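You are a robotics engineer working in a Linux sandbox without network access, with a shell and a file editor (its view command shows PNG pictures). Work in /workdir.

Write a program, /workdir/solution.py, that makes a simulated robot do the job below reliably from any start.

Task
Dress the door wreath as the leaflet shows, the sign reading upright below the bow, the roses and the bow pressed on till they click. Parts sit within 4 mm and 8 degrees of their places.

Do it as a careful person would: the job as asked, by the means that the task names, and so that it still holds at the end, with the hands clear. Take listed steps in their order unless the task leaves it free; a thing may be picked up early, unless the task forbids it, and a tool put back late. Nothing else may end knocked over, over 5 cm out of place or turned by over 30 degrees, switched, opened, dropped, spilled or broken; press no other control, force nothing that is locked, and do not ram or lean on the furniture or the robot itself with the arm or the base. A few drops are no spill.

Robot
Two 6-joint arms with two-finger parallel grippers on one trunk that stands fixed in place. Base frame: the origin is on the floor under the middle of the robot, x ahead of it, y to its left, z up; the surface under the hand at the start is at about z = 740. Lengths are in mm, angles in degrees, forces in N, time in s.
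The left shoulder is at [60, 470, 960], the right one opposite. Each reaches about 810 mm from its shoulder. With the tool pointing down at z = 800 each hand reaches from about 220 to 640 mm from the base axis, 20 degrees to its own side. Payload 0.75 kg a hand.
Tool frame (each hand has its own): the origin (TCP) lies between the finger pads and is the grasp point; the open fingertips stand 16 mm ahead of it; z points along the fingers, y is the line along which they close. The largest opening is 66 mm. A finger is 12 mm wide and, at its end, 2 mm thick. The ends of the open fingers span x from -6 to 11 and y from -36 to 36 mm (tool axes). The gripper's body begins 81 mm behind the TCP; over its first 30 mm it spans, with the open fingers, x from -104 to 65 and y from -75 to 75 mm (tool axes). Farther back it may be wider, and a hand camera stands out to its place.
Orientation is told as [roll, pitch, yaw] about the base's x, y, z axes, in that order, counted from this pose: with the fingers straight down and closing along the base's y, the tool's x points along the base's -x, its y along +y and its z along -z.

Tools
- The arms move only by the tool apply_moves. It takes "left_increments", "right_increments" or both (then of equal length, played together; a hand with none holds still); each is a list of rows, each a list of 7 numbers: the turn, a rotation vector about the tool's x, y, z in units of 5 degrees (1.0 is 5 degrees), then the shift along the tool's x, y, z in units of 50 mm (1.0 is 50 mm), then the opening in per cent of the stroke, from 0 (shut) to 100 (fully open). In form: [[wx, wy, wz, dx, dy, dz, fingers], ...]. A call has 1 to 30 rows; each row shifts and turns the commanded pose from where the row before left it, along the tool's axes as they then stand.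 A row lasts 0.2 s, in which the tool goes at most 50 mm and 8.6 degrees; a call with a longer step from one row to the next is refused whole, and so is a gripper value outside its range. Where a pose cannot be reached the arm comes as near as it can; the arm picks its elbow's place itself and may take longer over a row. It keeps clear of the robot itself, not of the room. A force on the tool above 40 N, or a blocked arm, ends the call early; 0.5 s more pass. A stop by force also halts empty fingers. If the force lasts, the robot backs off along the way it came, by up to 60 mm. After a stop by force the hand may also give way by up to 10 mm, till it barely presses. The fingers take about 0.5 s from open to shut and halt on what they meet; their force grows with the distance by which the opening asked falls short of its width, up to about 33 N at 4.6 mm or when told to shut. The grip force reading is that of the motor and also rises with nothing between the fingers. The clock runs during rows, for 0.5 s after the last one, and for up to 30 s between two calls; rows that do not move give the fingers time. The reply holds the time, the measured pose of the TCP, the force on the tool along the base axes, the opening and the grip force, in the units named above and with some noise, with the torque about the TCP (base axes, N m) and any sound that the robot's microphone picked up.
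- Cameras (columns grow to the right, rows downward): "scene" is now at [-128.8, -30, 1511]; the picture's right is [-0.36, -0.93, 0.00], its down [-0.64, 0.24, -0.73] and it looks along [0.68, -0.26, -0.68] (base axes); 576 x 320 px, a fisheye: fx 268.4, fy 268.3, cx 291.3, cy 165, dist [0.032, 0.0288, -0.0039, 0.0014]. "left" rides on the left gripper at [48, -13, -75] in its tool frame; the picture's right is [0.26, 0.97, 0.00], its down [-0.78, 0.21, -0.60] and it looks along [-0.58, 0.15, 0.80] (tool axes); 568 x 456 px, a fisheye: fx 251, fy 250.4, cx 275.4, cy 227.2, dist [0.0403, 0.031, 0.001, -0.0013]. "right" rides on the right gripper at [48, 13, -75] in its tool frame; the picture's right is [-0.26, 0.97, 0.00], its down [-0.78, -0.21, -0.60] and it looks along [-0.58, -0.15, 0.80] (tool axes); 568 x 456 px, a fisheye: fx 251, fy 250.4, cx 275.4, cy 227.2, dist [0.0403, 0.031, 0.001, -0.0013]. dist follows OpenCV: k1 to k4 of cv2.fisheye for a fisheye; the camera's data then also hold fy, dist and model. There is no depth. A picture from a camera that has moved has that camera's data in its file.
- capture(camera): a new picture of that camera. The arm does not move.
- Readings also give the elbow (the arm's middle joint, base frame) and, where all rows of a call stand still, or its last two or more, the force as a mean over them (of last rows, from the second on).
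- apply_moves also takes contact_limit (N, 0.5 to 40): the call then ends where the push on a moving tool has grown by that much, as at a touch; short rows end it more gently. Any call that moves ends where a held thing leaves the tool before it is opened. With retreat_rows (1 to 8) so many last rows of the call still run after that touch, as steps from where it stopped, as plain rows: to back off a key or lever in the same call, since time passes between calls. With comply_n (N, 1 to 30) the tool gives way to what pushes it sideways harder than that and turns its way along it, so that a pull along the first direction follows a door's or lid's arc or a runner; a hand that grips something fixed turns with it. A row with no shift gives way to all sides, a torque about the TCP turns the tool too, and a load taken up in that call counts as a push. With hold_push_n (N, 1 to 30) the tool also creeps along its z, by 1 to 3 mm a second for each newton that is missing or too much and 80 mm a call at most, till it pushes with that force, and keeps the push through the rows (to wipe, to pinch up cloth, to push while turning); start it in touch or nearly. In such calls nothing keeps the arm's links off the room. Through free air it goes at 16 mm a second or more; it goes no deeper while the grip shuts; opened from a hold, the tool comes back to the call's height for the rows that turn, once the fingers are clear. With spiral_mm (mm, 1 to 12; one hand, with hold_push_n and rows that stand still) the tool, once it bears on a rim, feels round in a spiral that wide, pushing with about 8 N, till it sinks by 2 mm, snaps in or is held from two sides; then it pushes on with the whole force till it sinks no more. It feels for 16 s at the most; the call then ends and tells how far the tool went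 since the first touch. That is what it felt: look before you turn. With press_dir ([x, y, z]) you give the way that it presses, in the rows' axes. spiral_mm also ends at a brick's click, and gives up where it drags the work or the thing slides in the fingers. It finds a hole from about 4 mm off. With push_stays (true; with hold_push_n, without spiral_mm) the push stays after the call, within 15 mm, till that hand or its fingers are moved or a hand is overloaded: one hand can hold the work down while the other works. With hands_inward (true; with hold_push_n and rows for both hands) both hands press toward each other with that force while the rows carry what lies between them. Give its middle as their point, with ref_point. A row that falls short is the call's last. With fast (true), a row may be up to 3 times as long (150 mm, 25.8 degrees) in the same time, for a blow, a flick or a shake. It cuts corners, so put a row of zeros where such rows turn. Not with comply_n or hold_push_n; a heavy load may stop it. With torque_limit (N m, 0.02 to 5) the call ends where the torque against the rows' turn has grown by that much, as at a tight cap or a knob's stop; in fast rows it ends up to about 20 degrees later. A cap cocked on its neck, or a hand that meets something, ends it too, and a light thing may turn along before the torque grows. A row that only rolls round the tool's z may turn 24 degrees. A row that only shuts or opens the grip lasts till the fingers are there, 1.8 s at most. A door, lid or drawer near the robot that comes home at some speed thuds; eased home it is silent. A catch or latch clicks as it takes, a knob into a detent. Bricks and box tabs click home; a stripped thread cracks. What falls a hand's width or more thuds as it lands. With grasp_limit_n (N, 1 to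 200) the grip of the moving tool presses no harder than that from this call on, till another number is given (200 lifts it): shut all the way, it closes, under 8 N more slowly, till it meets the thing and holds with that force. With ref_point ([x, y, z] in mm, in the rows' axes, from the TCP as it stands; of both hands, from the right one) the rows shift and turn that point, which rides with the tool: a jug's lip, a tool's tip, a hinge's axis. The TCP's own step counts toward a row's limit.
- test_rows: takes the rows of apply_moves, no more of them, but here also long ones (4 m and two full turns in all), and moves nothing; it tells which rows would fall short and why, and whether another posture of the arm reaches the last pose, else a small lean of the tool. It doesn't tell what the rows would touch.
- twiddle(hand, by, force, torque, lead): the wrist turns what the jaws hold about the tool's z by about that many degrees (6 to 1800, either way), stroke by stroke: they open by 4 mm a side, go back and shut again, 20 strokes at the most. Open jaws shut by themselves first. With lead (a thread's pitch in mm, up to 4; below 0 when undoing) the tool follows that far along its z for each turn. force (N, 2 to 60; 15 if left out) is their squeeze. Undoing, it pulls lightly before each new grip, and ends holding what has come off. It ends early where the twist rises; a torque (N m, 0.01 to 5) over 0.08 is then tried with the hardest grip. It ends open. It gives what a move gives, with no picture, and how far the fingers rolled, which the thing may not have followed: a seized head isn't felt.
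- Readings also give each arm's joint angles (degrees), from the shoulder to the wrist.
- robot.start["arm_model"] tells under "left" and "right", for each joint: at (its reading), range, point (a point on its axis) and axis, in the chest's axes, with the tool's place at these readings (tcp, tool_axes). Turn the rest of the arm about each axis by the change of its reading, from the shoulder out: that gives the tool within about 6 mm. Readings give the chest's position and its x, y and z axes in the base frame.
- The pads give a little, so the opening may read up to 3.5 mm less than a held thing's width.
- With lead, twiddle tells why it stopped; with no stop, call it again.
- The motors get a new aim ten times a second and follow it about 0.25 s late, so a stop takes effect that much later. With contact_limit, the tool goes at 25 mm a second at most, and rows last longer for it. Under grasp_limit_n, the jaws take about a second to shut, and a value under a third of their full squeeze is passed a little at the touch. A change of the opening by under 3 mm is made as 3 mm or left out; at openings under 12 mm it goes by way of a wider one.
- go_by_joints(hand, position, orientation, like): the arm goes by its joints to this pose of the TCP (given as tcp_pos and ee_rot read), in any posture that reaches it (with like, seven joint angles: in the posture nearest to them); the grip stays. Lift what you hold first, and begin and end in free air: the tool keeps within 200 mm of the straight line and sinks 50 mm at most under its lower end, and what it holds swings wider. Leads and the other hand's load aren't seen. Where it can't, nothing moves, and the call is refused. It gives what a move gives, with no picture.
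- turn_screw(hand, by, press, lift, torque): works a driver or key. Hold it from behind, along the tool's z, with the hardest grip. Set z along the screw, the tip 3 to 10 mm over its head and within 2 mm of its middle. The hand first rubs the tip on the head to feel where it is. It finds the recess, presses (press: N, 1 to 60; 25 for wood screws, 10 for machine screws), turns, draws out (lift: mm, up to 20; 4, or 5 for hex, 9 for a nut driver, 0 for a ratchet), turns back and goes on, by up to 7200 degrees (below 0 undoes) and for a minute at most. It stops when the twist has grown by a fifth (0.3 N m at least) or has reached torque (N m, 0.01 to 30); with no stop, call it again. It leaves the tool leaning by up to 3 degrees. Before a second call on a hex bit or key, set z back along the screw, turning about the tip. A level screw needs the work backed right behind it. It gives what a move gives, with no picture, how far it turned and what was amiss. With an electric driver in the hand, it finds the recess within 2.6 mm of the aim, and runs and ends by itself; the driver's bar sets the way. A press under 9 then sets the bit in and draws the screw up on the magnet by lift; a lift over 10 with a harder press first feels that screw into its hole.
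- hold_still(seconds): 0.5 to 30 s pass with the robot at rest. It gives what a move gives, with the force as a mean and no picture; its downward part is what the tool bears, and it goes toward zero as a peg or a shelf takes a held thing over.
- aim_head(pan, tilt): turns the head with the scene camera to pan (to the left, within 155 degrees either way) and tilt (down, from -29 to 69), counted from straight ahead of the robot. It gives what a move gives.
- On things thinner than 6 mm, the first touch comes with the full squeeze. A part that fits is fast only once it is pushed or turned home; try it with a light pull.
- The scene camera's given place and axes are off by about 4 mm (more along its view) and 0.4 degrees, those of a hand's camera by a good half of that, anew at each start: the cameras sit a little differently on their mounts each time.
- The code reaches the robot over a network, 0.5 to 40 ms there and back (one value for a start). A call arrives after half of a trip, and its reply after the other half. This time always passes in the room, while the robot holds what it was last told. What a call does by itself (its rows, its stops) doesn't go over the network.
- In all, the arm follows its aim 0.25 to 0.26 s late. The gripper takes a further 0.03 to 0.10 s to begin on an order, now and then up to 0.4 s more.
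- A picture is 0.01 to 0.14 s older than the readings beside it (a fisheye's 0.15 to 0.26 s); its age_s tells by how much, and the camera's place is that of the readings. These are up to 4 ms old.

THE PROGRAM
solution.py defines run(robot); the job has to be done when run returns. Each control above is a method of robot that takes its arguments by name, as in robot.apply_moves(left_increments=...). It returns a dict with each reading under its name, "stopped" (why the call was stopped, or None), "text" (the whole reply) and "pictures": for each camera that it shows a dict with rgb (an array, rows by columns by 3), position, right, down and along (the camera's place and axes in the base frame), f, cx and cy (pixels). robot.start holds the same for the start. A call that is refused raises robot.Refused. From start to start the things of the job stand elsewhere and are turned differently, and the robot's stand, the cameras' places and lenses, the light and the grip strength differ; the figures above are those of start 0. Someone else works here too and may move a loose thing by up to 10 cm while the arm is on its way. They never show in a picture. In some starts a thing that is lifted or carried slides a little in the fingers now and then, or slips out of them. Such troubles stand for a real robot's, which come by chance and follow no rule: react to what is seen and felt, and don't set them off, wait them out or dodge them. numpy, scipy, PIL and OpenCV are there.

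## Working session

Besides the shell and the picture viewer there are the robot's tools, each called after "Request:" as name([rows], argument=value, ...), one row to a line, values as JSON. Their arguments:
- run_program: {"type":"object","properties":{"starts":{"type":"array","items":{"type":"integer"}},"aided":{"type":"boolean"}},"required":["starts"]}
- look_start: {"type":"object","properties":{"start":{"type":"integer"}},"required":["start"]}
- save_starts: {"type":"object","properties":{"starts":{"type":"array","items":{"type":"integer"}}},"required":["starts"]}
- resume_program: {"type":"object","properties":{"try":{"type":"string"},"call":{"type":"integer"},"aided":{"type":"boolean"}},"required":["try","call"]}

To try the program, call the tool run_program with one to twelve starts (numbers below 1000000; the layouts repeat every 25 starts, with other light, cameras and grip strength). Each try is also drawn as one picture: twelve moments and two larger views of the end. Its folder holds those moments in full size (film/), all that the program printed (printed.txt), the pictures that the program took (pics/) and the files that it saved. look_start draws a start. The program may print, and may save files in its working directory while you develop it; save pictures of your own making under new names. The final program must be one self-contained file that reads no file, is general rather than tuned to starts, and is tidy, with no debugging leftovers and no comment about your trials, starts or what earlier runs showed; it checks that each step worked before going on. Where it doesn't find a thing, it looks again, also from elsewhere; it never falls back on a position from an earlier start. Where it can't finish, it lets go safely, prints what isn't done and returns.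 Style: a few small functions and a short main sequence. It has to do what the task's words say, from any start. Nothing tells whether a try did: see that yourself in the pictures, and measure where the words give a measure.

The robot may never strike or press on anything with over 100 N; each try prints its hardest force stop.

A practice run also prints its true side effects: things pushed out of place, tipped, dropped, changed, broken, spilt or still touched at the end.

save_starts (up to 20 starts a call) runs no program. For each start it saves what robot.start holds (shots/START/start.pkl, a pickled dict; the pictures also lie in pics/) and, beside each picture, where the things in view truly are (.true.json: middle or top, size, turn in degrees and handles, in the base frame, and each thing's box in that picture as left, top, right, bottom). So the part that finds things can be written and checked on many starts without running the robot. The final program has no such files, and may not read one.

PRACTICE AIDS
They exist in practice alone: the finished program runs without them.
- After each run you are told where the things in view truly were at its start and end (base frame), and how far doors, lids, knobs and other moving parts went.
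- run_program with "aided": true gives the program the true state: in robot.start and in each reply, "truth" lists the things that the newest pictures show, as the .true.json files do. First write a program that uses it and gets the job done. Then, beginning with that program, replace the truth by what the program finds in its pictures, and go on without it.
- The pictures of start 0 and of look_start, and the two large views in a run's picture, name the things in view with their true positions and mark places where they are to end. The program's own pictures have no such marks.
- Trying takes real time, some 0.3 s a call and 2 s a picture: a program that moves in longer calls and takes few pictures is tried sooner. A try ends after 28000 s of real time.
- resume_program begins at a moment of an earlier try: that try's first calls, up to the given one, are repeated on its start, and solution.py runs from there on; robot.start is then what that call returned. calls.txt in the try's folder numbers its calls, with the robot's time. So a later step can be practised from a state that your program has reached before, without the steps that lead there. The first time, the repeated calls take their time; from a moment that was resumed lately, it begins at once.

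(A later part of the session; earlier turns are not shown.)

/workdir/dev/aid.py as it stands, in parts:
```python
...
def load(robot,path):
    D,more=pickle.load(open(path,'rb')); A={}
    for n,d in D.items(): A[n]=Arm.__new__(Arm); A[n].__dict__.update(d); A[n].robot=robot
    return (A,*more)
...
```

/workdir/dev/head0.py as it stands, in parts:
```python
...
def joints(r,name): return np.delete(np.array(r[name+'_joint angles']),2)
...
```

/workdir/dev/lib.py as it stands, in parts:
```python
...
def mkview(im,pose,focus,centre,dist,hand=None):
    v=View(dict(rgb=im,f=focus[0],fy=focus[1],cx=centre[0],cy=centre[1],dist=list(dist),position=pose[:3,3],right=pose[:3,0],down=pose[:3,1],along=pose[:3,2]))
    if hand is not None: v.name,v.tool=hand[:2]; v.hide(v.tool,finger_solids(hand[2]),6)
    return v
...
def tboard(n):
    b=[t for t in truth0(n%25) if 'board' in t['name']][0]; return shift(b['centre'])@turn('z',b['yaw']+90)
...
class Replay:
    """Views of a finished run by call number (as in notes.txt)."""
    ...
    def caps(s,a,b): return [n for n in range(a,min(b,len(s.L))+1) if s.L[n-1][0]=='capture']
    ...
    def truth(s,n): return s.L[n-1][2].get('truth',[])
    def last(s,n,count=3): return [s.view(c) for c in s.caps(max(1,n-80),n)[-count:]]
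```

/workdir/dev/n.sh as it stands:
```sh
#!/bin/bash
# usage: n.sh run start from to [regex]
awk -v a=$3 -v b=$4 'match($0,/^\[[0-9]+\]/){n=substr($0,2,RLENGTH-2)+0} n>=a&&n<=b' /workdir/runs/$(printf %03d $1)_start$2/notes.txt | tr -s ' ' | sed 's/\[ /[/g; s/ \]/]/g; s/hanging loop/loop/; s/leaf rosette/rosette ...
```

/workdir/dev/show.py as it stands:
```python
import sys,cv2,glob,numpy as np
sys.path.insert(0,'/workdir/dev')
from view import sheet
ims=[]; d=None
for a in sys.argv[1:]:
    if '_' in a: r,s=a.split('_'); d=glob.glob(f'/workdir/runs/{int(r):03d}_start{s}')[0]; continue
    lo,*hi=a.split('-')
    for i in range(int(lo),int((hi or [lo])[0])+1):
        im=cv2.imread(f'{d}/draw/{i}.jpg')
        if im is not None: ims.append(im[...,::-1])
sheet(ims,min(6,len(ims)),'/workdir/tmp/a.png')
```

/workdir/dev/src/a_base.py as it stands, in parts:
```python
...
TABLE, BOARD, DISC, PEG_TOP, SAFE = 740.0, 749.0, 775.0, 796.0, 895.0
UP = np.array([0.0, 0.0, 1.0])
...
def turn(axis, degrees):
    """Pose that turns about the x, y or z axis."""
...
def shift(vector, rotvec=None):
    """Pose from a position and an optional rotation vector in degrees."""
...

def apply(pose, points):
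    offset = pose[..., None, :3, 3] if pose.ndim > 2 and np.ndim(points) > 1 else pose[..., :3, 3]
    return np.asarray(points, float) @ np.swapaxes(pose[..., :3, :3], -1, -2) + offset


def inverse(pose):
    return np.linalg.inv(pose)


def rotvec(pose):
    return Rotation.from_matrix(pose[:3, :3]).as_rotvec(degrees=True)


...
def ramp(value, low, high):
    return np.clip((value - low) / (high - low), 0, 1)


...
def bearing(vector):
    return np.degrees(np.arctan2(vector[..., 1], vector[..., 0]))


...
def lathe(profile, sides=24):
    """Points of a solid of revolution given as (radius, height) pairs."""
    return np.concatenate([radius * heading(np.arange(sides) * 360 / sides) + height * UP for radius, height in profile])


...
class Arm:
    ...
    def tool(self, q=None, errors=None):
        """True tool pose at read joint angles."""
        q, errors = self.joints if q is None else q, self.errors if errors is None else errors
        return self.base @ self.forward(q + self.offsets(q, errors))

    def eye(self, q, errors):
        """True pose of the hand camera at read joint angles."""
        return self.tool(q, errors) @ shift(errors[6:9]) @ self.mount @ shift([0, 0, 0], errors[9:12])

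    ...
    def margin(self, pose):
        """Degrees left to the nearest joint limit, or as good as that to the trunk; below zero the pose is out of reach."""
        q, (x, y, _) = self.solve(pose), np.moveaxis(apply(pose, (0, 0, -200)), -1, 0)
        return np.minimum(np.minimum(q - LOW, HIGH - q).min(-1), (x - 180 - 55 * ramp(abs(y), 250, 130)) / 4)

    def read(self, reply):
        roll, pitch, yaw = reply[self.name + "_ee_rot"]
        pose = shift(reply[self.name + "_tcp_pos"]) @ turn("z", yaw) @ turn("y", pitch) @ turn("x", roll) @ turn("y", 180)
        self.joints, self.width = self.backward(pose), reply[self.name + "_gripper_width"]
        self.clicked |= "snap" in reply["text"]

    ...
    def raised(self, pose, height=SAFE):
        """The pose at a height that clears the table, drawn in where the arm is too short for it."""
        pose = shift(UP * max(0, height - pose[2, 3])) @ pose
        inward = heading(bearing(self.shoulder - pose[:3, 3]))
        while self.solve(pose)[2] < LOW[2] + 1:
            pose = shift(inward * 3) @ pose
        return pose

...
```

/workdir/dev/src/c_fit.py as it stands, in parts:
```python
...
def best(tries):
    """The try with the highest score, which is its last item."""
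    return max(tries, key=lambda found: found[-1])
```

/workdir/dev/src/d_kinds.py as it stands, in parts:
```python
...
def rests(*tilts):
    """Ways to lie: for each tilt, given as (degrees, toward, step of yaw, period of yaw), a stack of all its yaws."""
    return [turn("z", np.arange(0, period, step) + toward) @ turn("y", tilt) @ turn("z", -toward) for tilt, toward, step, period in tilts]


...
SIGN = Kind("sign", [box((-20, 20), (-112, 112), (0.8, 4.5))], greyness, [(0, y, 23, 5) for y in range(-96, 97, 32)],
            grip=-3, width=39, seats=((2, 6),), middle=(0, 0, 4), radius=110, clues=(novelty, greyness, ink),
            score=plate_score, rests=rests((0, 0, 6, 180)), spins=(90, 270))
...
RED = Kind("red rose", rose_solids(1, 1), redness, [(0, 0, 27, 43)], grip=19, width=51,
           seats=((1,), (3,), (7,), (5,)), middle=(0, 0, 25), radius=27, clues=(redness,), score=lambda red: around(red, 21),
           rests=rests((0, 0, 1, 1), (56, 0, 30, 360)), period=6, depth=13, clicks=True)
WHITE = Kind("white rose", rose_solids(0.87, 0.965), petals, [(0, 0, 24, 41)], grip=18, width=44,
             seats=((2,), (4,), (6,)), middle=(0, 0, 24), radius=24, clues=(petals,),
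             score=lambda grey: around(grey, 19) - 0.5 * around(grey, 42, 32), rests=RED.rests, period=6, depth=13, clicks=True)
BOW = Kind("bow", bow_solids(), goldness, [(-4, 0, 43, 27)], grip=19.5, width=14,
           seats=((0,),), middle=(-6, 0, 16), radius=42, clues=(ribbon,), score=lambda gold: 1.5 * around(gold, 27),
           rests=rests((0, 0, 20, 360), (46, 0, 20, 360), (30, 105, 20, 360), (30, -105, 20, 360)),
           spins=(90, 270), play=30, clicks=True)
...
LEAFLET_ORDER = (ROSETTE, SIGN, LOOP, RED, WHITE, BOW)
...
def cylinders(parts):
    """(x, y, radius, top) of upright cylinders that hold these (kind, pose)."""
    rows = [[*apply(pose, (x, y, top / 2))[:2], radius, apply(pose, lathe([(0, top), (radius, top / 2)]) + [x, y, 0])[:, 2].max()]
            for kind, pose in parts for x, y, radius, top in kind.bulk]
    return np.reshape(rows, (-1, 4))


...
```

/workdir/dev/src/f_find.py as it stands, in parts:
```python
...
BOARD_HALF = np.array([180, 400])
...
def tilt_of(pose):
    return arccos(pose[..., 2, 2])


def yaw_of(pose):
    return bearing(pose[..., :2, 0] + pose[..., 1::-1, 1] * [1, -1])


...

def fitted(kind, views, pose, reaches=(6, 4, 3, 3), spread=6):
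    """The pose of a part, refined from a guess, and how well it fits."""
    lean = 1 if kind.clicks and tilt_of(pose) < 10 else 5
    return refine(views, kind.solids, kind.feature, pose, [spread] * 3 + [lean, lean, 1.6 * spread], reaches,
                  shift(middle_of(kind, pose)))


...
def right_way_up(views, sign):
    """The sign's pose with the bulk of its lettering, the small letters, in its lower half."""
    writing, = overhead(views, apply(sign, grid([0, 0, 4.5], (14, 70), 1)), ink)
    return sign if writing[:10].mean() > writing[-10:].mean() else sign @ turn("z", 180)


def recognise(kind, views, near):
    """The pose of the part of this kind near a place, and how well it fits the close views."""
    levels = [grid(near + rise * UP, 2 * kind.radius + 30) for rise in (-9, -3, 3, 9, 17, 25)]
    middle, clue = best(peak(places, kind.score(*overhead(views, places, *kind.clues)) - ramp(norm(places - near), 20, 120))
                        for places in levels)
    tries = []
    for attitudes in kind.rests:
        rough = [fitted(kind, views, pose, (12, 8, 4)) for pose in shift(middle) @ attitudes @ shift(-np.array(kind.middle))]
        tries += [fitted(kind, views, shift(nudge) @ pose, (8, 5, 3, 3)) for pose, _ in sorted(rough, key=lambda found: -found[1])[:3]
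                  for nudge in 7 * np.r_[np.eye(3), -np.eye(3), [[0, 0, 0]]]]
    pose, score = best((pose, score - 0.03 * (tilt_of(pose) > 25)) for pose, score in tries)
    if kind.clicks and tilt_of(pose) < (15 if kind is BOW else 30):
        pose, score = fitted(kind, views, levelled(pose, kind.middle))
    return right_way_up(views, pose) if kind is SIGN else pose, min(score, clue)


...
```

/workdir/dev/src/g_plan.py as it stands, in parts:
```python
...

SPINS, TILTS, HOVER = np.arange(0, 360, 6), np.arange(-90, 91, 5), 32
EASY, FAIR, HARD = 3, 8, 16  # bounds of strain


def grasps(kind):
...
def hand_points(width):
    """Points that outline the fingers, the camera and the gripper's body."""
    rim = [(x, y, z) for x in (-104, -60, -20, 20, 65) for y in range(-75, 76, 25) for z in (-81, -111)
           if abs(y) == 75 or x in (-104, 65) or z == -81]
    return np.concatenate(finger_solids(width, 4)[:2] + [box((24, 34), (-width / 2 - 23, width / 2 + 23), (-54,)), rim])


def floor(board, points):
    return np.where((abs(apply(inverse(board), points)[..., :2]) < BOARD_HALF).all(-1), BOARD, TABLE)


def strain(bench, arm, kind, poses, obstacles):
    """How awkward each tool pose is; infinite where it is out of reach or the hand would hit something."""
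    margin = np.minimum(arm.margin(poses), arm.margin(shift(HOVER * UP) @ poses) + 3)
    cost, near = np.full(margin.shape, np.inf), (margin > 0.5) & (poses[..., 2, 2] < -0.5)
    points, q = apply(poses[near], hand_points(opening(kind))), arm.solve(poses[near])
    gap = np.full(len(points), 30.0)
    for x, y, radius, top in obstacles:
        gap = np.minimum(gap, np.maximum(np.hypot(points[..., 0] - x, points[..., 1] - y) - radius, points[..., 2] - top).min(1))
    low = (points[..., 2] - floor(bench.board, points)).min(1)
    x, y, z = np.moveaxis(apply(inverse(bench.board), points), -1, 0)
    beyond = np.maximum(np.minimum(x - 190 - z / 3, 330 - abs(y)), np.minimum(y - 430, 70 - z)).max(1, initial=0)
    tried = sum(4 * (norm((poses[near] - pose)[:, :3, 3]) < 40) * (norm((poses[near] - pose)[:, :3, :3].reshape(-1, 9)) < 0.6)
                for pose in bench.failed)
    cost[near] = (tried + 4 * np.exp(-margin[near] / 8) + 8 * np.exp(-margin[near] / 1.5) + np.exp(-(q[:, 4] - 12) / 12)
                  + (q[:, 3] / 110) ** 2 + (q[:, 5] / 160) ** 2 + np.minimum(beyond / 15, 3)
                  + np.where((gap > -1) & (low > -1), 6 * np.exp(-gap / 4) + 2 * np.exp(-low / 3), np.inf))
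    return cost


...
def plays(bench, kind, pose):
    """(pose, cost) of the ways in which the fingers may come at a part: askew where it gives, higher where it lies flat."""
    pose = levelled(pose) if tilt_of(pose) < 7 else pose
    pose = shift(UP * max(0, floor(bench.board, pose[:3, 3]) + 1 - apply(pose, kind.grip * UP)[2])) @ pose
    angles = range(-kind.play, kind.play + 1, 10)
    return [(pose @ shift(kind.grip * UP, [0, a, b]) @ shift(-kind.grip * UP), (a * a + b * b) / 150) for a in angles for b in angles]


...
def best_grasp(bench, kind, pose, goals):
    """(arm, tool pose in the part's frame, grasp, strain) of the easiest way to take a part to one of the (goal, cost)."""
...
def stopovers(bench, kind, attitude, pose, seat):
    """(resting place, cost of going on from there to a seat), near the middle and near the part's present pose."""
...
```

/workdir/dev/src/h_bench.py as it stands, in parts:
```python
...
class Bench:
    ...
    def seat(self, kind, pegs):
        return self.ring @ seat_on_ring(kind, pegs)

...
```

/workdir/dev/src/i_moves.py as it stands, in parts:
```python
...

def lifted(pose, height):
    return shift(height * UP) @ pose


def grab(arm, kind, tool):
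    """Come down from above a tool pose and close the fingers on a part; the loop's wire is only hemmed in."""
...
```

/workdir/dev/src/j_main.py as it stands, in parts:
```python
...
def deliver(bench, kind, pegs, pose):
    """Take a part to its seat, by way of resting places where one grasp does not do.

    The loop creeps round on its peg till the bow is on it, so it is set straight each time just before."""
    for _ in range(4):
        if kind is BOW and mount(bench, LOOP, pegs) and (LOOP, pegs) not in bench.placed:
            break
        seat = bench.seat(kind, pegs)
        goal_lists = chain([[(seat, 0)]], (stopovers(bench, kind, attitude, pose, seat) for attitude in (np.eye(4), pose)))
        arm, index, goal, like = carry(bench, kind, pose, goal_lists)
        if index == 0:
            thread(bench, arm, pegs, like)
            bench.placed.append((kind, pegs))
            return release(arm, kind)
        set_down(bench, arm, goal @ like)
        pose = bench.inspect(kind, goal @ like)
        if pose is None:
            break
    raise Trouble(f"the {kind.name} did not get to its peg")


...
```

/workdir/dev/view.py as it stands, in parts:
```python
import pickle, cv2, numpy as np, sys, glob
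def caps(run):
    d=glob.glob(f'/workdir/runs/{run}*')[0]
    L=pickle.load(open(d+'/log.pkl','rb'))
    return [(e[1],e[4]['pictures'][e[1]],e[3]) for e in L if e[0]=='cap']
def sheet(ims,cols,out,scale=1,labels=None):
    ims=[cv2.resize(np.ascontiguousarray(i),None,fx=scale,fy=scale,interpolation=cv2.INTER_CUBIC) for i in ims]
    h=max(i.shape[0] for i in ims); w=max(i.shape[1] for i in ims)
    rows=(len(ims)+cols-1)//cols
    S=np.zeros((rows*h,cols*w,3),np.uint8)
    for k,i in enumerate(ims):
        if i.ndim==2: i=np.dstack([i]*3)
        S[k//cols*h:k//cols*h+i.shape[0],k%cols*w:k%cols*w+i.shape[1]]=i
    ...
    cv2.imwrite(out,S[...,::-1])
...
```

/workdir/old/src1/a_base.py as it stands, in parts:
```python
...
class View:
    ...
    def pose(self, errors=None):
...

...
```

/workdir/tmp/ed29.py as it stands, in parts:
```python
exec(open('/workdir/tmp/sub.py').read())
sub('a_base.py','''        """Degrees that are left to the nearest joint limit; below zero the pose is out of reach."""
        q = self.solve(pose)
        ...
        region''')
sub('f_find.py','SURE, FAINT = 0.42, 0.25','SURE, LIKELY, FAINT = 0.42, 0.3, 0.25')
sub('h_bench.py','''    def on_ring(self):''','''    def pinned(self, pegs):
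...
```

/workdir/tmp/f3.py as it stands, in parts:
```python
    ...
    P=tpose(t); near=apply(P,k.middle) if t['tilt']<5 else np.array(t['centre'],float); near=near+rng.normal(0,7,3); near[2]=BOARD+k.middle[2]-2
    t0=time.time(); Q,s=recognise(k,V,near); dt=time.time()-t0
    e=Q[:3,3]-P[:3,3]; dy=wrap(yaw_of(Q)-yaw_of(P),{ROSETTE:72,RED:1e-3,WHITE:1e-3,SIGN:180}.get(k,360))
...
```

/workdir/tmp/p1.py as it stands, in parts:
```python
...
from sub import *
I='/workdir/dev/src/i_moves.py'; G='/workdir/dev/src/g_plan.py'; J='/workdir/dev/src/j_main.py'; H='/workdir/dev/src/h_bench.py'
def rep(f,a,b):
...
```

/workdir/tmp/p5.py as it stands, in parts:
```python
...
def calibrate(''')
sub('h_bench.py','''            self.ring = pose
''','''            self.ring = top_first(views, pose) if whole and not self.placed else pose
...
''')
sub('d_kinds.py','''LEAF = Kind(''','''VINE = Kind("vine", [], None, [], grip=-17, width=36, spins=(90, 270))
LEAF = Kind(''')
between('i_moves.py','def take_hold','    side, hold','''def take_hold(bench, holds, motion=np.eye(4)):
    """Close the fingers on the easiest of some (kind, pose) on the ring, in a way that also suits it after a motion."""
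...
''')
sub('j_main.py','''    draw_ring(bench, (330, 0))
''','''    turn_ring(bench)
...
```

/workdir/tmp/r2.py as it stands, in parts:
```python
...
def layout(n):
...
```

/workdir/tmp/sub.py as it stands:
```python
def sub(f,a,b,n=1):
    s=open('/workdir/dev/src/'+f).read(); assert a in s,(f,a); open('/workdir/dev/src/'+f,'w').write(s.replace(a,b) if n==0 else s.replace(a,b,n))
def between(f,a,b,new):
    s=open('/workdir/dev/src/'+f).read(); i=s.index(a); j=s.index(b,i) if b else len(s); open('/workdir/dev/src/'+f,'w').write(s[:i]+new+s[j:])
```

```bash
cd /workdir && python3 - <<'E'
exec(open('/workdir/dev/lib.py').read())
R=Replay(29,19)
for c in R.caps(625,660): print(c,R.L[c-1][1]['camera'],[(t['centre'],t['tilt']) for t in R.truth(c) if 'red' in t['name'] and t['centre'][1]<-300])
a=R.arms['right']
for n in range(633,646):
    if R.L[n-1][0]!='capture':
        a.read(R.L[n-1][2]); T=a.tool(); P=apply(T,hand_points(a.width)); print(n,T[:3,3].round(),a.joints.round(),'lowest',P[P[:,2].argmin()].round(),R.L[n-1][2]['stopped'])
E
python3 - <<'E'
import sys; sys.path.insert(0,'tmp')
from sub import *
sub('g_plan.py','np.arange(-90, 91, 5), 32','np.arange(-140, 141, 5), 32')
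sub('g_plan.py','floor(bench.board, pose[:3, 3]) + 1 - apply(pose, kind.grip * UP)[2])','floor(bench.board, pose[:3, 3]) + 1 + 1.2 * kind.depth - apply(pose, kind.pinch * UP)[2])')
sub('d_kinds.py','rests((0, 0, 1, 1), (56, 0, 30, 360))','rests((0, 0, 1, 1), (56, 0, 30, 360), (180, 0, 1, 1))')
sub('d_kinds.py','lathe([(0, top), (radius, top / 2)])','lathe([(0, 0), (0, top), (radius, top / 2)])')
E
cat > tmp/u1.py <<'E'
exec(open('/workdir/tmp/r2.py').read().split("if __name__")[0])
for n in (24,19,4):
  b=layout(n); b.sightings=[s for s in b.sightings if s[0].clicks]
  roses=[s for s in b.sightings if s[0] in(RED,WHITE)]
  for i,(k,p,_) in enumerate(roses):
    H=42.2*(1 if k is RED else .965); pose=shift([*p[:2,3],floor(b.board,p[:3,3])+H])@turn('y',180); row=[]
    for tl in (75,80,85,90):
        t=time.time(); G=stopovers(b,k,turn('y',tl),pose,b.seat(k,k.seats[0])); arm,reach,grasp,cost=best_grasp(b,k,pose,G)
        row.append(f"{tl}: {arm and arm.name} {cost:.1f} t{tilt_of(turn('y',180)@grasp) if arm else 0:.0f} n{len(G)} {time.time()-t:.0f}s |")
    print(n,k.name,p[:2,3],*row)
E
python3 tmp/u1.py
```

```text
626 right [([289.0, -338.0, 762.0], 0)]
630 right [([289.0, -338.0, 762.0], 0)]
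635 right [([289.0, -338.0, 762.0], 0)]
642 right [([338.0, -431.0, 762.0], 180)]
652 right [([338.0, -431.0, 762.0], 180)]
655 right [([338.0, -431.0, 762.0], 180)]
658 right [([338.0, -431.0, 762.0], 180)]
633 [ 251. -264.  861.] [ 48.  -4. 136.  -1.  40.   3.] lowest [ 263. -290.  844.] None
634 [ 251. -264.  860.] [ 48.  -4. 136.  -1.  40.   3.] lowest [ 263. -290.  843.] None
636 [ 249. -266.  858.] [ 48.  -3. 137.  -1.  40.   3.] lowest [ 254. -285.  841.] None
637 [ 249. -266.  858.] [ 48.  -3. 137.  -1.  40.   3.] lowest [ 254. -285.  841.] None
638 [ 249. -266.  897.] [ 48. -10. 134.  -1.  48.   2.] lowest [ 254. -285.  880.] None
639 [ 322. -272.  892.] [ 49.  21. 102. -19.  85. 137.] lowest [ 336. -271.  870.] None
640 [ 321. -273.  794.] [ 49.  32. 106. -21.  71. 142.] lowest [ 335. -272.  773.] None
641 [ 321. -273.  794.] [ 49.  32. 106. -21.  71. 142.] lowest [ 335. -272.  772.] None
643 [ 320. -273.  794.] [ 49.  32. 106. -20.  70. 142.] lowest [ 344. -271.  770.] None
644 [ 320. -273.  794.] [ 49.  32. 106. -20.  70. 142.] lowest [ 344. -271.  770.] None
645 [ 319. -274.  895.] [ 49.  20. 103. -19.  84. 137.] lowest [ 342. -271.  872.] None
Still running in the background as job /tmp/bash_jobs.1000/87f02b711a2e (pid 9905).
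```

```bash
cd /workdir && kill -- -$(cat /tmp/bash_jobs.1000/87f02b711a2e/pid); sed -i 's/for n in (24,19,4)/for n in (24,)/; s/for tl in (75,80,85,90)/for tl in (80,90)/' tmp/u1.py; timeout 400 python3 -u tmp/u1.py
```

```text
24 red rose [ 365. -160.] 80: left 18.3 t135 n72 31s | 90: left 18.3 t135 n72 30s |
24 red rose [ 417. -263.] 80: right 18.6 t135 n72 23s | 90: right 18.0 t135 n72 24s |
24 red rose [ 315. -434.] 80: right 24.6 t120 n72 24s | 90: right 17.4 t140 n72 22s |
24 red rose [ 443. -423.] 80: right 23.1 t120 n72 22s | 90: right 17.6 t140 n72 20s |
24 white rose [320. -91.] 80: left 20.8 t120 n72 32s | 90: left 19.3 t140 n72 31s |
24 white rose [ 511. -170.] 80: right 25.7 t120 n72 27s | 90: right 24.4 t140 n72 26s |
24 white rose [ 490. -325.] 80: right 23.6 t135 n72 24s | 90: right 20.5 t140 n72 23s |
```

```bash
cd /workdir; ls dev; grep -l -i "resume\|cal.pkl" dev/*.py tmp/*.py; sed -n 640,648p runs/029_start19/calls.txt | cut -c1-200; sed -n 1470,1476p runs/029_start24/calls.txt | cut -c1-200; grep -E "\] (ring|board) " runs/029_start24/notes.txt | awk -F'[][]' '$2<200 || ($2>1440 && $2<1490)' | cut -c1-100;  grep -E "\] (ring|board) " runs/029_start19/notes.txt | awk -F'[][]' '$2<130 || ($2>600 && $2<660)' | cut -c1-100
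```

```text
aid.py
cal1.py
cal2.py
cal3.py
e1.py
e10.py
e11.py
e12.py
e13.py
e14.py
e15.py
e16.py
e2.py
e3.py
e4.py
e5.py
e6.py
e7.py
e8.py
e9.py
edge.py
fing.py
fing2.py
fr1.py
fr2.py
fr3.py
fr4.py
geo.py
head0.py
leaf.py
lib.py
mk.sh
mont.py
n.sh
plot.py
show.py
src
t1.py
t2.py
tries.py
truths.py
view.py
dev/e3.py
dev/e4.py
dev/e6.py
dev/e7.py
dev/e8.py
dev/e9.py
dev/lib.py
tmp/ds.py
tmp/ed1.py
tmp/t28.py
640 897.3 s apply_moves
641 898.1 s apply_moves
642 898.1 s capture
643 899.1 s apply_moves
644 900.0 s apply_moves
645 902.2 s apply_moves
646 904.5 s apply_moves
647 905.3 s apply_moves
648 906.2 s apply_moves
1470 2014.1 s apply_moves
1471 2015.4 s apply_moves
1472 2016.1 s apply_moves
1473 2016.1 s capture
1474 2017.5 s apply_moves
1475 2021.4 s apply_moves
1476 2022.8 s apply_moves
[129] board [492.8  28.5 749. ] 0.08
[129] ring 0.67 [488.5  28.4 774.5] 0.1 [ 0.1 -0.3 -0.5] ringerr [-1.5 -1.6] 0.1 #1
[129] ring 0.68 [488.2  29.  774.8] 0.1 [-0.3  0.6  0.4] ringerr [-1.8 -1. ] 0.1 #2
[134] ring 0.63 [488.2  28.6 775.7] 0.0 [-0.  -0.4  0.8] ringerr [-1.8 -1.4] 0.0 #3
[157] ring 0.68 [420.3  29.  775.4] -0.6 [ 2.1  0.5 -0.3] ringerr [-1.7 -2. ] 0.4 #4
[175] ring 0.68 [420.2  29.5 775. ] -0.5 [-0.1  0.6 -0.3] ringerr [-1.8 -1.5] 0.5 #5
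[1469] ring 0.53 [413.1  20.5 773.7] 4.5 [ 0.1  0.1 -1.7] ringerr [-0.9 -1.5] 0.5 #207
[117] board [442.1 128.9 749. ] -0.4
[117] ring 0.55 [420.3 130.6 775.4] 1.0 [0.6 0.8 0.4] ringerr [-1.7  0.6] -1.0 #1
[117] ring 0.63 [419.8 129.2 774.5] 0.8 [-0.6 -1.3 -0.9] ringerr [-2.2 -0.8] -1.2 #2
[122] ring 0.55 [419.7 129.4 775.7] 0.8 [-0.   0.2  1.2] ringerr [-2.3 -0.6] -1.2 #3
[626] ring 0.52 [398.6 100.8 774.6] -0.5 [ 0.1  0.3 -0.3] ringerr [-1.4  1.8] -0.5 #78
```

```bash
cd /workdir && python3 - <<'E'
import sys; sys.path.insert(0,'tmp')
from sub import *
sub('f_find.py','''def recognise(kind, views, near):
    """The pose of the part of this kind near a place, and how well it fits the close views."""
''','''def unlikeliness(kind, pose, board):
    """What counts against a pose: that it is tipped, and that it is sunk into the table or floats above it."""
    points = apply(pose, np.concatenate(kind.solids))
    return 0.03 * (tilt_of(pose) > 25) + 0.15 * ramp(abs((points[:, 2] - floor(board, points)).min()), 8, 23)


def recognise(kind, views, near, board):
    """The pose of the part of this kind near a place, and how well it fits the close views."""
''')
sub('f_find.py','best((pose, score - 0.03 * (tilt_of(pose) > 25)) for pose, score in tries)','max(tries, key=lambda found: found[1] - unlikeliness(kind, found[0], board))')
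sub('f_find.py','    return right_way_up(views, pose) if kind is SIGN else pose, min(score, clue)','    return right_way_up(views, pose) if kind is SIGN else pose, min(score - unlikeliness(kind, pose, board), clue)')
fl='''def floor(board, points):
    return np.where((abs(apply(inverse(board), points)[..., :2]) < BOARD_HALF).all(-1), BOARD, TABLE)


'''
sub('g_plan.py',fl,'')
sub('f_find.py','def fitted(kind',fl+'def fitted(kind')
sub('h_bench.py','recognise(kind, views, near)','recognise(kind, views, near, self.board)')
sub('j_main.py','''        goal_lists = chain([[(seat, 0)]], (stopovers(bench, kind, attitude, pose, seat) for attitude in (np.eye(4), pose)))
''','''        attitudes = (np.eye(4), pose) if tilt_of(pose) < 100 else (ON_ITS_SIDE,)
        goal_lists = chain([[(seat, 0)]], (stopovers(bench, kind, attitude, pose, seat) for attitude in attitudes))
''')
sub('g_plan.py','EASY, FAIR, HARD = 3, 8, 16  # bounds of strain\n','EASY, FAIR, HARD = 3, 8, 16  # bounds of strain\nON_ITS_SIDE = turn("y", 80)  # as far as one grasp can right a rose that lies on its face\n')
sub('g_plan.py','''    margin = np.minimum(arm.margin(poses), arm.margin(shift(HOVER * UP) @ poses) + 3)
    cost, near = np.full(margin.shape, np.inf), (margin > 0.5) & (poses[..., 2, 2] < -0.5)
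''','''    margin, down = np.zeros(poses.shape[:-2]), poses[..., 2, 2] < -0.5
    margin[down] = np.minimum(arm.margin(poses[down]), arm.margin(lifted(poses[down], HOVER)) + 3)
    cost, near = np.full(margin.shape, np.inf), margin > 0.5
''')
lf='''def lifted(pose, height):
    return shift(height * UP) @ pose


'''
sub('i_moves.py',lf,'')
sub('a_base.py','def apply(pose',lf+'def apply(pose')
sub('a_base.py','pose = shift(UP * max(0, height - pose[2, 3])) @ pose','pose = lifted(pose, max(0, height - pose[2, 3]))')
sub('g_plan.py','pose = shift(UP * max(0, floor(bench.board, pose[:3, 3]) + 1 + 1.2 * kind.depth - apply(pose, kind.pinch * UP)[2])) @ pose','pose = lifted(pose, max(0, floor(bench.board, pose[:3, 3]) + 1 + 1.2 * kind.depth - apply(pose, kind.pinch * UP)[2]))')
E
sed -i 's/recognise(k,V,near)/recognise(k,V,near,tboard(n))/' tmp/f3.py
cat > tmp/u2.py <<'E'
exec(open('/workdir/dev/lib.py').read())
for run,st,k,calls,near in((29,24,WHITE,(1483,1603,1950),None),(29,22,WHITE,(1193,),None),(29,22,BOW,(1934,),None),(29,24,WHITE,(1134,),None)):
    R=Replay(run,st)
    for c in calls:
        import re
        m=re.search(rf'\[{c}\] inspect [a-z ]+(\S+) \[(.*?)\]',open(R.d+'/notes.txt').read()); near=np.array([float(x) for x in m[2].split()]); near[2]=770
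        P,s=recognise(k,R.last(c),near,tboard(st)); print(st,c,m[1],'->',round(float(s),2),P[:3,3],round(tilt_of(P)))
E
python3 tmp/u2.py; timeout 500 python3 tmp/f3.py red,whi,bow
```

```text
24 1483 0.39 -> 0.41 [ 572.24 -165.14  787.24] 175
24 1603 0.42 -> 0.43 [ 491.7  -206.13  787.56] 177
24 1950 0.4 -> 0.38 [ 487.89 -204.25  786.98] 176
22 1193 0.27 -> 0.26 [ 719.93 -277.19  740.78] 70
22 1934 0.31 -> 0.33 [ 682.43 -303.3   747.59] 52
24 1134 0.5 -> 0.5 [312.65 -94.99 750.87] 0Traceback (most recent call last):
  File "/workdir/tmp/f3.py", line 9, in <module>
    t0=time.time(); Q,s=recognise(k,V,near,tboard(n)); dt=time.time()-t0
                                           ~~~~~~^^^
  File "<string>", line 45, in tboard
TypeError: not all arguments converted during string formatting
```

```bash
cd /workdir && python3 - <<'E'
import pickle
print([n for n,t,V in pickle.load(open('/workdir/tmp/C_bow.pkl','rb'))])
E
sed -i 's/tboard(n))/tboard(int(str(n).split("_")[-1].split("/")[-1])))/' tmp/f3.py; python3 dev/show.py 29_22 291-293 303-305; cat dev/truths.py; python3 - <<'E'
import sys; sys.path.insert(0,'/workdir/dev')
from truths import truth
for n in range(25):
    for t in truth(n):
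        if 'bow' in t['name']: print(n,t['centre'],t['tilt'],t['yaw'],t['foot_top_z'],[b['centre'] for b in truth(n) if 'board' in b['name']])
E
```

```text
['21_0', '21_1', '21_2', '21_3', '21_4', '21_5', '21_6', '21_7', '21_8', '21_9', '21_10', '21_11', '20_13', '20_16', '20_22', '20_24', '23_0', '23_0', '23_3', '23_3', '23_3', '23_5', '23_5', '23_5', '23_8', '23_8', '23_8', '23_13', '23_13', '23_13', '23_16', '23_16', '23_16', '23_21', '23_21', '23_21']
import json, pickle, glob, sys
def truth(n):
    th={}
    for c in ['scene','left','right']:
        for t in json.load(open(f'shots/{n}/pics/000_{c}.true.json'))['things']:
            th[(t['name'],tuple(t['centre']))]=t
    return list(th.values())
if __name__=='__main__':
  for n in range(25):
    s=pickle.load(open(f'shots/{n}/start.pkl','rb'))
    print('== start',n,s['left_tcp_pos'],s['right_tcp_pos'],s['head pan, tilt'], s['chest position'])
    d={}
    for t in truth(n):
        d.setdefault(t['name'],[]).append('(%d,%d,%d|%d%s)'%(*t['centre'],t['yaw'],' T%d'%t['tilt'] if t['tilt'] else ''))
    print('   ', '; '.join(k+' '+' '.join(v) for k,v in sorted(d.items())))
0 [665.0, -381.0, 763.0] 0 179.0 [749.0, 777.0] [[495.0, -70.0, 749.0]]
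1 [674.0, -387.0, 758.0] 33 64.0 [719.0, 796.0] [[534.0, 27.0, 749.0]]
2 [724.0, -299.0, 754.0] 0 73.0 [740.0, 768.0] [[495.0, -70.0, 749.0]]
3 [649.0, -258.0, 763.0] 0 45.0 [749.0, 777.0] [[495.0, 80.0, 749.0]]
4 [704.0, -458.0, 763.0] 0 64.0 [749.0, 777.0] [[538.0, -65.0, 749.0]]
5 [621.0, -275.0, 763.0] 0 -36.0 [749.0, 777.0] [[495.0, 30.0, 749.0]]
6 [667.0, -282.0, 754.0] 0 -167.0 [740.0, 768.0] [[445.0, 80.0, 749.0]]
7 [654.0, -273.0, 763.0] 0 -58.0 [749.0, 777.0] [[495.0, 30.0, 749.0]]
8 [656.0, -304.0, 763.0] 0 74.0 [749.0, 777.0] [[495.0, 38.0, 749.0]]
9 [708.0, -326.0, 754.0] 0 -148.0 [740.0, 768.0] [[495.0, -20.0, 749.0]]
10 [662.0, -395.0, 763.0] 0 -99.0 [749.0, 777.0] [[495.0, -20.0, 749.0]]
11 [764.0, -366.0, 754.0] 0 23.0 [740.0, 768.0] [[495.0, -20.0, 749.0]]
12 [747.0, -318.0, 754.0] 0 -95.0 [740.0, 768.0] [[508.0, -13.0, 749.0]]
13 [633.0, -332.0, 763.0] 0 -167.0 [749.0, 777.0] [[495.0, -20.0, 749.0]]
14 [666.0, -346.0, 763.0] 0 -180.0 [749.0, 777.0] [[495.0, 30.0, 749.0]]
15 [748.0, -226.0, 754.0] 0 -145.0 [740.0, 768.0] [[495.0, 80.0, 749.0]]
16 [592.0, -201.0, 763.0] 0 -100.0 [749.0, 777.0] [[445.0, 130.0, 749.0]]
17 [697.0, -237.0, 754.0] 0 -67.0 [740.0, 768.0] [[445.0, 80.0, 749.0]]
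18 [647.0, -458.0, 763.0] 0 -36.0 [749.0, 777.0] [[495.0, -70.0, 749.0]]
19 [683.0, -232.0, 754.0] 0 -70.0 [740.0, 768.0] [[445.0, 130.0, 749.0]]
20 [759.0, -387.0, 754.0] 0 123.0 [740.0, 768.0] [[545.0, -20.0, 749.0]]
21 [633.0, -316.0, 763.0] 0 -54.0 [749.0, 777.0] [[495.0, 30.0, 749.0]]
22 [684.0, -319.0, 764.0] 48 -102.0 [730.0, 797.0] [[495.0, 30.0, 749.0]]
23 [601.0, -172.0, 763.0] 0 -90.0 [749.0, 777.0] [[487.0, 128.0, 749.0]]
24 [641.0, -376.0, 764.0] 48 173.0 [730.0, 797.0] [[495.0, 30.0, 749.0]]sed: -e expression #1, char 55: unknown option to 's'
```

View /workdir/tmp/a.png

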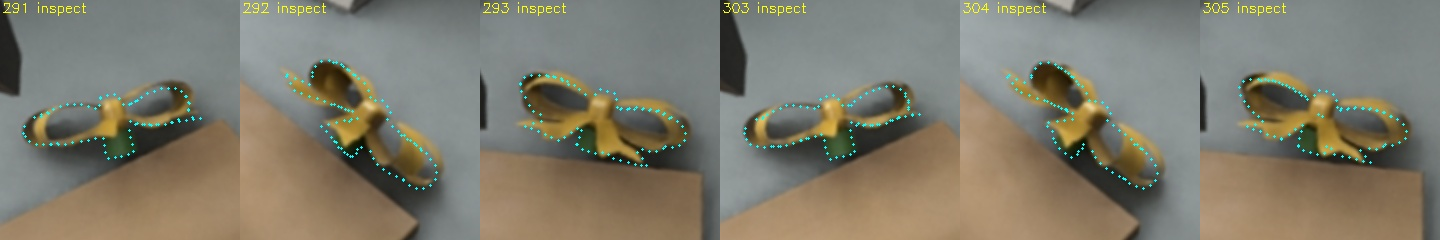

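```bash
cd /workdir && python3 - <<'E'
s=open('/workdir/tmp/f3.py').read().replace('tboard(n))','tboard(int(n.split("_")[1])))'); open('/workdir/tmp/f3.py','w').write(s)
E
cat > tmp/u3.py <<'E'
exec(open('/workdir/tmp/r2.py').read().split("if __name__")[0])
P={}
for n,t,V in pickle.load(open('tmp/C_bow.pkl','rb')):
    if t['tilt']<5: continue
    n=int(n.split('_')[1]); V=[mkview(*p) for p in V]; pose,s=recognise(BOW,V,np.array(t['centre'],float),tboard(n)); P[n]=pose
    print(n,round(s,2),pose[:3,3],round(tilt_of(pose)),'toward',round(bearing(pose[:3,2])-yaw_of(pose)),'yaw',round(yaw_of(pose)))
    b=layout(n); b.sightings=[]; b.ring=shift([b.board[0,3]-72,b.board[1,3]-40,DISC]); b.placed=[(k,p) for k in LEAFLET_ORDER for p in k.seats if k is not BOW]
    seat=b.seat(BOW,(0,))
    for G in([(seat,0)],[(seat,0)]+stopovers(b,BOW,np.eye(4),pose,seat),[(seat,0)]+stopovers(b,BOW,pose,pose,seat)):
        t0=time.time(); arm,reach,grasp,cost=best_grasp(b,BOW,pose,G); print('  ',len(G),arm and arm.name,round(cost,1),arm and rotvec(inverse(reach)@grasp).round(),round(time.time()-t0))
pickle.dump(P,open('tmp/bows.pkl','wb'))
E
timeout 280 python3 -u tmp/u3.py; timeout 280 python3 tmp/f3.py red,whi
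```

```text
1 0.45 [ 667.22 -378.76  748.6 ] 32 toward -255 yaw 157
   1 right 28.4 [21. -0.  7.] 1
   73 right 11.7 [10. -0. -1.] 1
   73 right 10.9 [10. -0. -2.] 1
22 0.29 [ 687.86 -316.14  746.35] 49 toward -1 yaw -11
   1 None inf None 1
   73 None inf None 1
   73 None inf None 1
24 0.42 [ 640.02 -376.26  743.01] 45 toward 2 yaw -98
   1 right 4.3 [ 0.  0. -0.] 1
   73 right 4.3 [ 0.  0. -0.] 2
   73 right 4.3 [ 0.  0. -0.] 1
21_2 red rose  56 54 [ 0.2 17.  25.8] 0 0.53
21_5 red rose  54 49 [-1.1 16.2 24.6] 0 0.57
21_6 red rose  54 57 [-0.4 18.  27.5] 0 0.54
21_11 red rose  52 52 [18.   0.4 26.3] 0 0.59
20_13 red rose  53 52 [ 3.3 16.2 26.2] 0 0.55
20_22 red rose  59 58 [-0.  18.4 31.2] 0 0.52
23_13 red rose  53 53 [-3.7 20.  26.3] 0 0.56
red rose 47 err med/max 2.3 8.7 score min/10%/med [0.52 0.56 0.66] time 0.9
20_22 white rose  61 57 [17.  -7.2 24.8] 0 0.46
white rose 73 err med/max 3.1 8.9 score min/10%/med [0.41 0.45 0.51] time 1.1
```

```bash
cd /workdir && W=150 dev/n.sh 29 16 1443 1875 | grep -v "^\[[0-9]*\] \(ring\|settle\|note\)" | head -70
```

```text
[1443] check loop 0.46 [-2.1 1 1.9] 7.7 -3.2 ringerr [-4.5 6.7] 1.7 parterr [-7.2 9.5 10] T 8 yaw -1 #210
[1443] reach bow (0,) right [7.444377998692591, 0.6387909258084195]
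[1443] take hold white rose [-0.1 -20 0] left 0 0.82
[1454] grab white rose 44.0 [-0.3 0.5 0.2] [56.3 43.6 69.5 -3.7 54.6 29.4]
[1503] inspect bow 0.55 [602.3 -194 748.4] 1 -9 parterr [-0.5 9.1 -0.6] T 0 yaw 1 #216
[1503] plan bow 1 right 7.6
[1510] last look bow 0.42 [0.3 -0.2 0] parterr [-0.2 8.8 -0.5] T 0 yaw 1 #217
[1516] grab bow 12.8 [0.5 -0.6 0] [14.6 54.8 66.3 51.2 53.6 -102.6]
[1519] in_hand bow 0.35 [-0.4 -0.9 -0.9] [1.6 0.3 -1.5] #218
[1519] goal 0 inf
[1519] TROUBLE the bow lies badly in the fingers
[1520] put back 1 1.1 [440.8 -176.9 749]
[1524] in_hand bow 0.37 [-0.5 -0.8 -0.9] [1.4 0.1 -1.3] #219
[1539] reach bow (0,) right [6.037338218744552, 0.6678821811097946]
[1571] inspect bow 0.54 [438.6 -176.3 748.3] 0 0 parterr [-1.4 6.9 -0.7] T 0 yaw 1 #223
[1571] plan bow 1 right 7.5
[1578] last look bow 0.43 [0.1 0 0.2] parterr [-1.4 6.9 -0.5] T 0 yaw 1 #224
[1581] grab bow 12.8 [0.4 -0.5 -0.4] [21.6 36.2 106.8 69.2 44.9 -130.8]
[1584] in_hand bow 0.36 [-0.1 -1.1 -0.5] [2.3 -0.4 -1.5] #225
[1584] goal 0 inf
[1584] TROUBLE the bow lies badly in the fingers
[1585] put back 1 1.1 [440.8 -176.9 749]
[1589] in_hand bow 0.37 [-0.1 -0.8 -0.5] [1.7 -0.3 -1.2] #226
[1605] reach bow (0,) right [6.280116254222026, 0.6762907348056874]
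[1637] inspect bow 0.54 [438.9 -177 749] 0 0 parterr [-2.1 6.2 -0] T 0 yaw 1 #230
[1637] plan bow 1 right 7.6
[1644] last look bow 0.43 [0.3 0 -0.1] parterr [-1.7 6.2 -0.2] T 0 yaw 1 #231
[1650] grab bow 12.8 [-1 -0.3 -1.3] [21.7 36.1 106.7 68.5 44.9 -130]
[1653] in_hand bow 0.31 [0.1 -0.4 -0.5] [0.7 -0.4 -0.6] #232
[1653] goal 0 inf
[1653] TROUBLE the bow lies badly in the fingers
[1654] put back 34 1.1 [552.6 -224.7 749]
[1658] in_hand bow 0.37 [0.4 -0.7 -0.3] [1.6 -0.2 -1.4] #233
[1677] reach bow (0,) right [6.3288801578045994, 0.6816595357680324]
[1709] inspect bow 0.56 [555.5 -224.1 748.5] 1 -120 parterr [-1.3 8.2 -0.5] T 0 yaw 1 #237
[1709] plan bow 1 right 7.6
[1716] last look bow 0.42 [-0.5 0.1 0.1] parterr [-1.8 8.3 -0.4] T 0 yaw 2 #238
[1721] grab bow 12.8 [0.3 -0.6 -1.2] [41 47.3 82.3 -62.1 52.7 106]
[1724] in_hand bow 0.36 [-0.3 -0.9 -0.6] [2 -0 -0.9] #239
[1724] goal 0 inf
[1724] TROUBLE the bow lies badly in the fingers
[1725] put back 34 1.1 [552.6 -224.7 749]
[1729] in_hand bow 0.38 [-0.4 -0.9 -0.6] [2 -0.1 -1] #240
[1743] reach bow (0,) right [6.366280250334581, 0.6813071708445294]
[1775] inspect bow 0.55 [554.5 -226.2 748.9] 0 -119 parterr [-2.5 7.2 -0.1] T 0 yaw 1 #244
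[1775] plan bow 1 right 7.9
[1782] last look bow 0.39 [-0.4 0.5 -0.1] parterr [-2.9 7.7 -0.2] T 0 yaw 1 #245
[1786] grab bow 12.8 [1.2 1.5 -0.4] [42.4 47.9 84 -69.4 53.9 112.4]
[1789] in_hand bow 0.32 [-0.5 -0.1 -1] [-0.2 -0.5 -0] #246
[1789] goal 0 7.5
[1793] in_hand bow 0.31 [-0.3 -0.6 -0.8] [0.8 -0.5 -1.2] #247
[1794] >> [] stopped in row 7 (right hand): the held thing left the tool; the commanded pose is now the measured one
[1794] TROUBLE the right arm stopped short: stopped in row 7 (right hand): the held thing left the tool; the commanded pose is now the measured one
[1816] inspect bow 0.46 [478.9 89.4 787.9] 1 3 parterr [-4.1 8 -0.1] T 1 yaw 1 #251
[1816] plan bow 1 left 1.3
[1823] last look bow 0.44 [-0.6 0.8 0.6] parterr [-4.7 8.8 0.5] T 1 yaw 1 #252
[1829] grab bow 12.8 [-1 1.2 0.5] [35.2 45 66.9 23.7 59 -61.8]
[1832] in_hand bow 0.39 [2.8 0.1 -0] [-0.5 0.3 -0.3] #253
[1832] goal 0 0.7
[1836] in_hand bow 0.39 [2.7 -0.2 0] [-0.3 0.2 0.2] #254
[1839] in_hand bow 0.39 [2.7 -0.3 -0.1] [0 0.2 0.3] #256
[1849] hover [0.9 0.5 14.7] [35 45 66 24 61 -62] TRUE [1 -1.5 12.5] tilt 0 yaw 0
[1850] sink 0.77
[1851] seek False [0.6 1 3.3]
[1852] press 13 False [0.7 0.9 2.8]
[1853] >> ['heard: snap'] None
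[1853] press 18 True [1 1.2 1.9]
[1874] check bow 0.44 [-0.7 -0.2 0.9] 0.4 3.0 ringerr [-4.7 6.3] 0.8 parterr [-4.4 8.8 -0.2] T 0 yaw 1 #261
```

```bash
cd /workdir; ls dev dev/src; wc -l dev/src/*.py; cat dev/mk.sh
```

```text
dev:
aid.py
cal1.py
cal2.py
cal3.py
e1.py
e10.py
e11.py
e12.py
e13.py
e14.py
e15.py
e16.py
e2.py
e3.py
e4.py
e5.py
e6.py
e7.py
e8.py
e9.py
edge.py
fing.py
fing2.py
fr1.py
fr2.py
fr3.py
fr4.py
geo.py
head0.py
leaf.py
lib.py
mk.sh
mont.py
n.sh
plot.py
show.py
src
t1.py
t2.py
tries.py
truths.py
view.py

dev/src:
a_base.py
b_view.py
c_fit.py
d_kinds.py
e_ring.py
f_find.py
g_plan.py
h_bench.py
i_moves.py
j_main.py
x_log.py
  284 dev/src/a_base.py
  172 dev/src/b_view.py
   83 dev/src/c_fit.py
  138 dev/src/d_kinds.py
  114 dev/src/e_ring.py
   99 dev/src/f_find.py
  119 dev/src/g_plan.py
  185 dev/src/h_bench.py
  271 dev/src/i_moves.py
  140 dev/src/j_main.py
   67 dev/src/x_log.py
 1672 total
#!/bin/bash
cd /workdir; cat dev/src/[a-w]_*.py dev/src/x_log.py "$@" > solution.py; python3 -m py_compile solution.py
```

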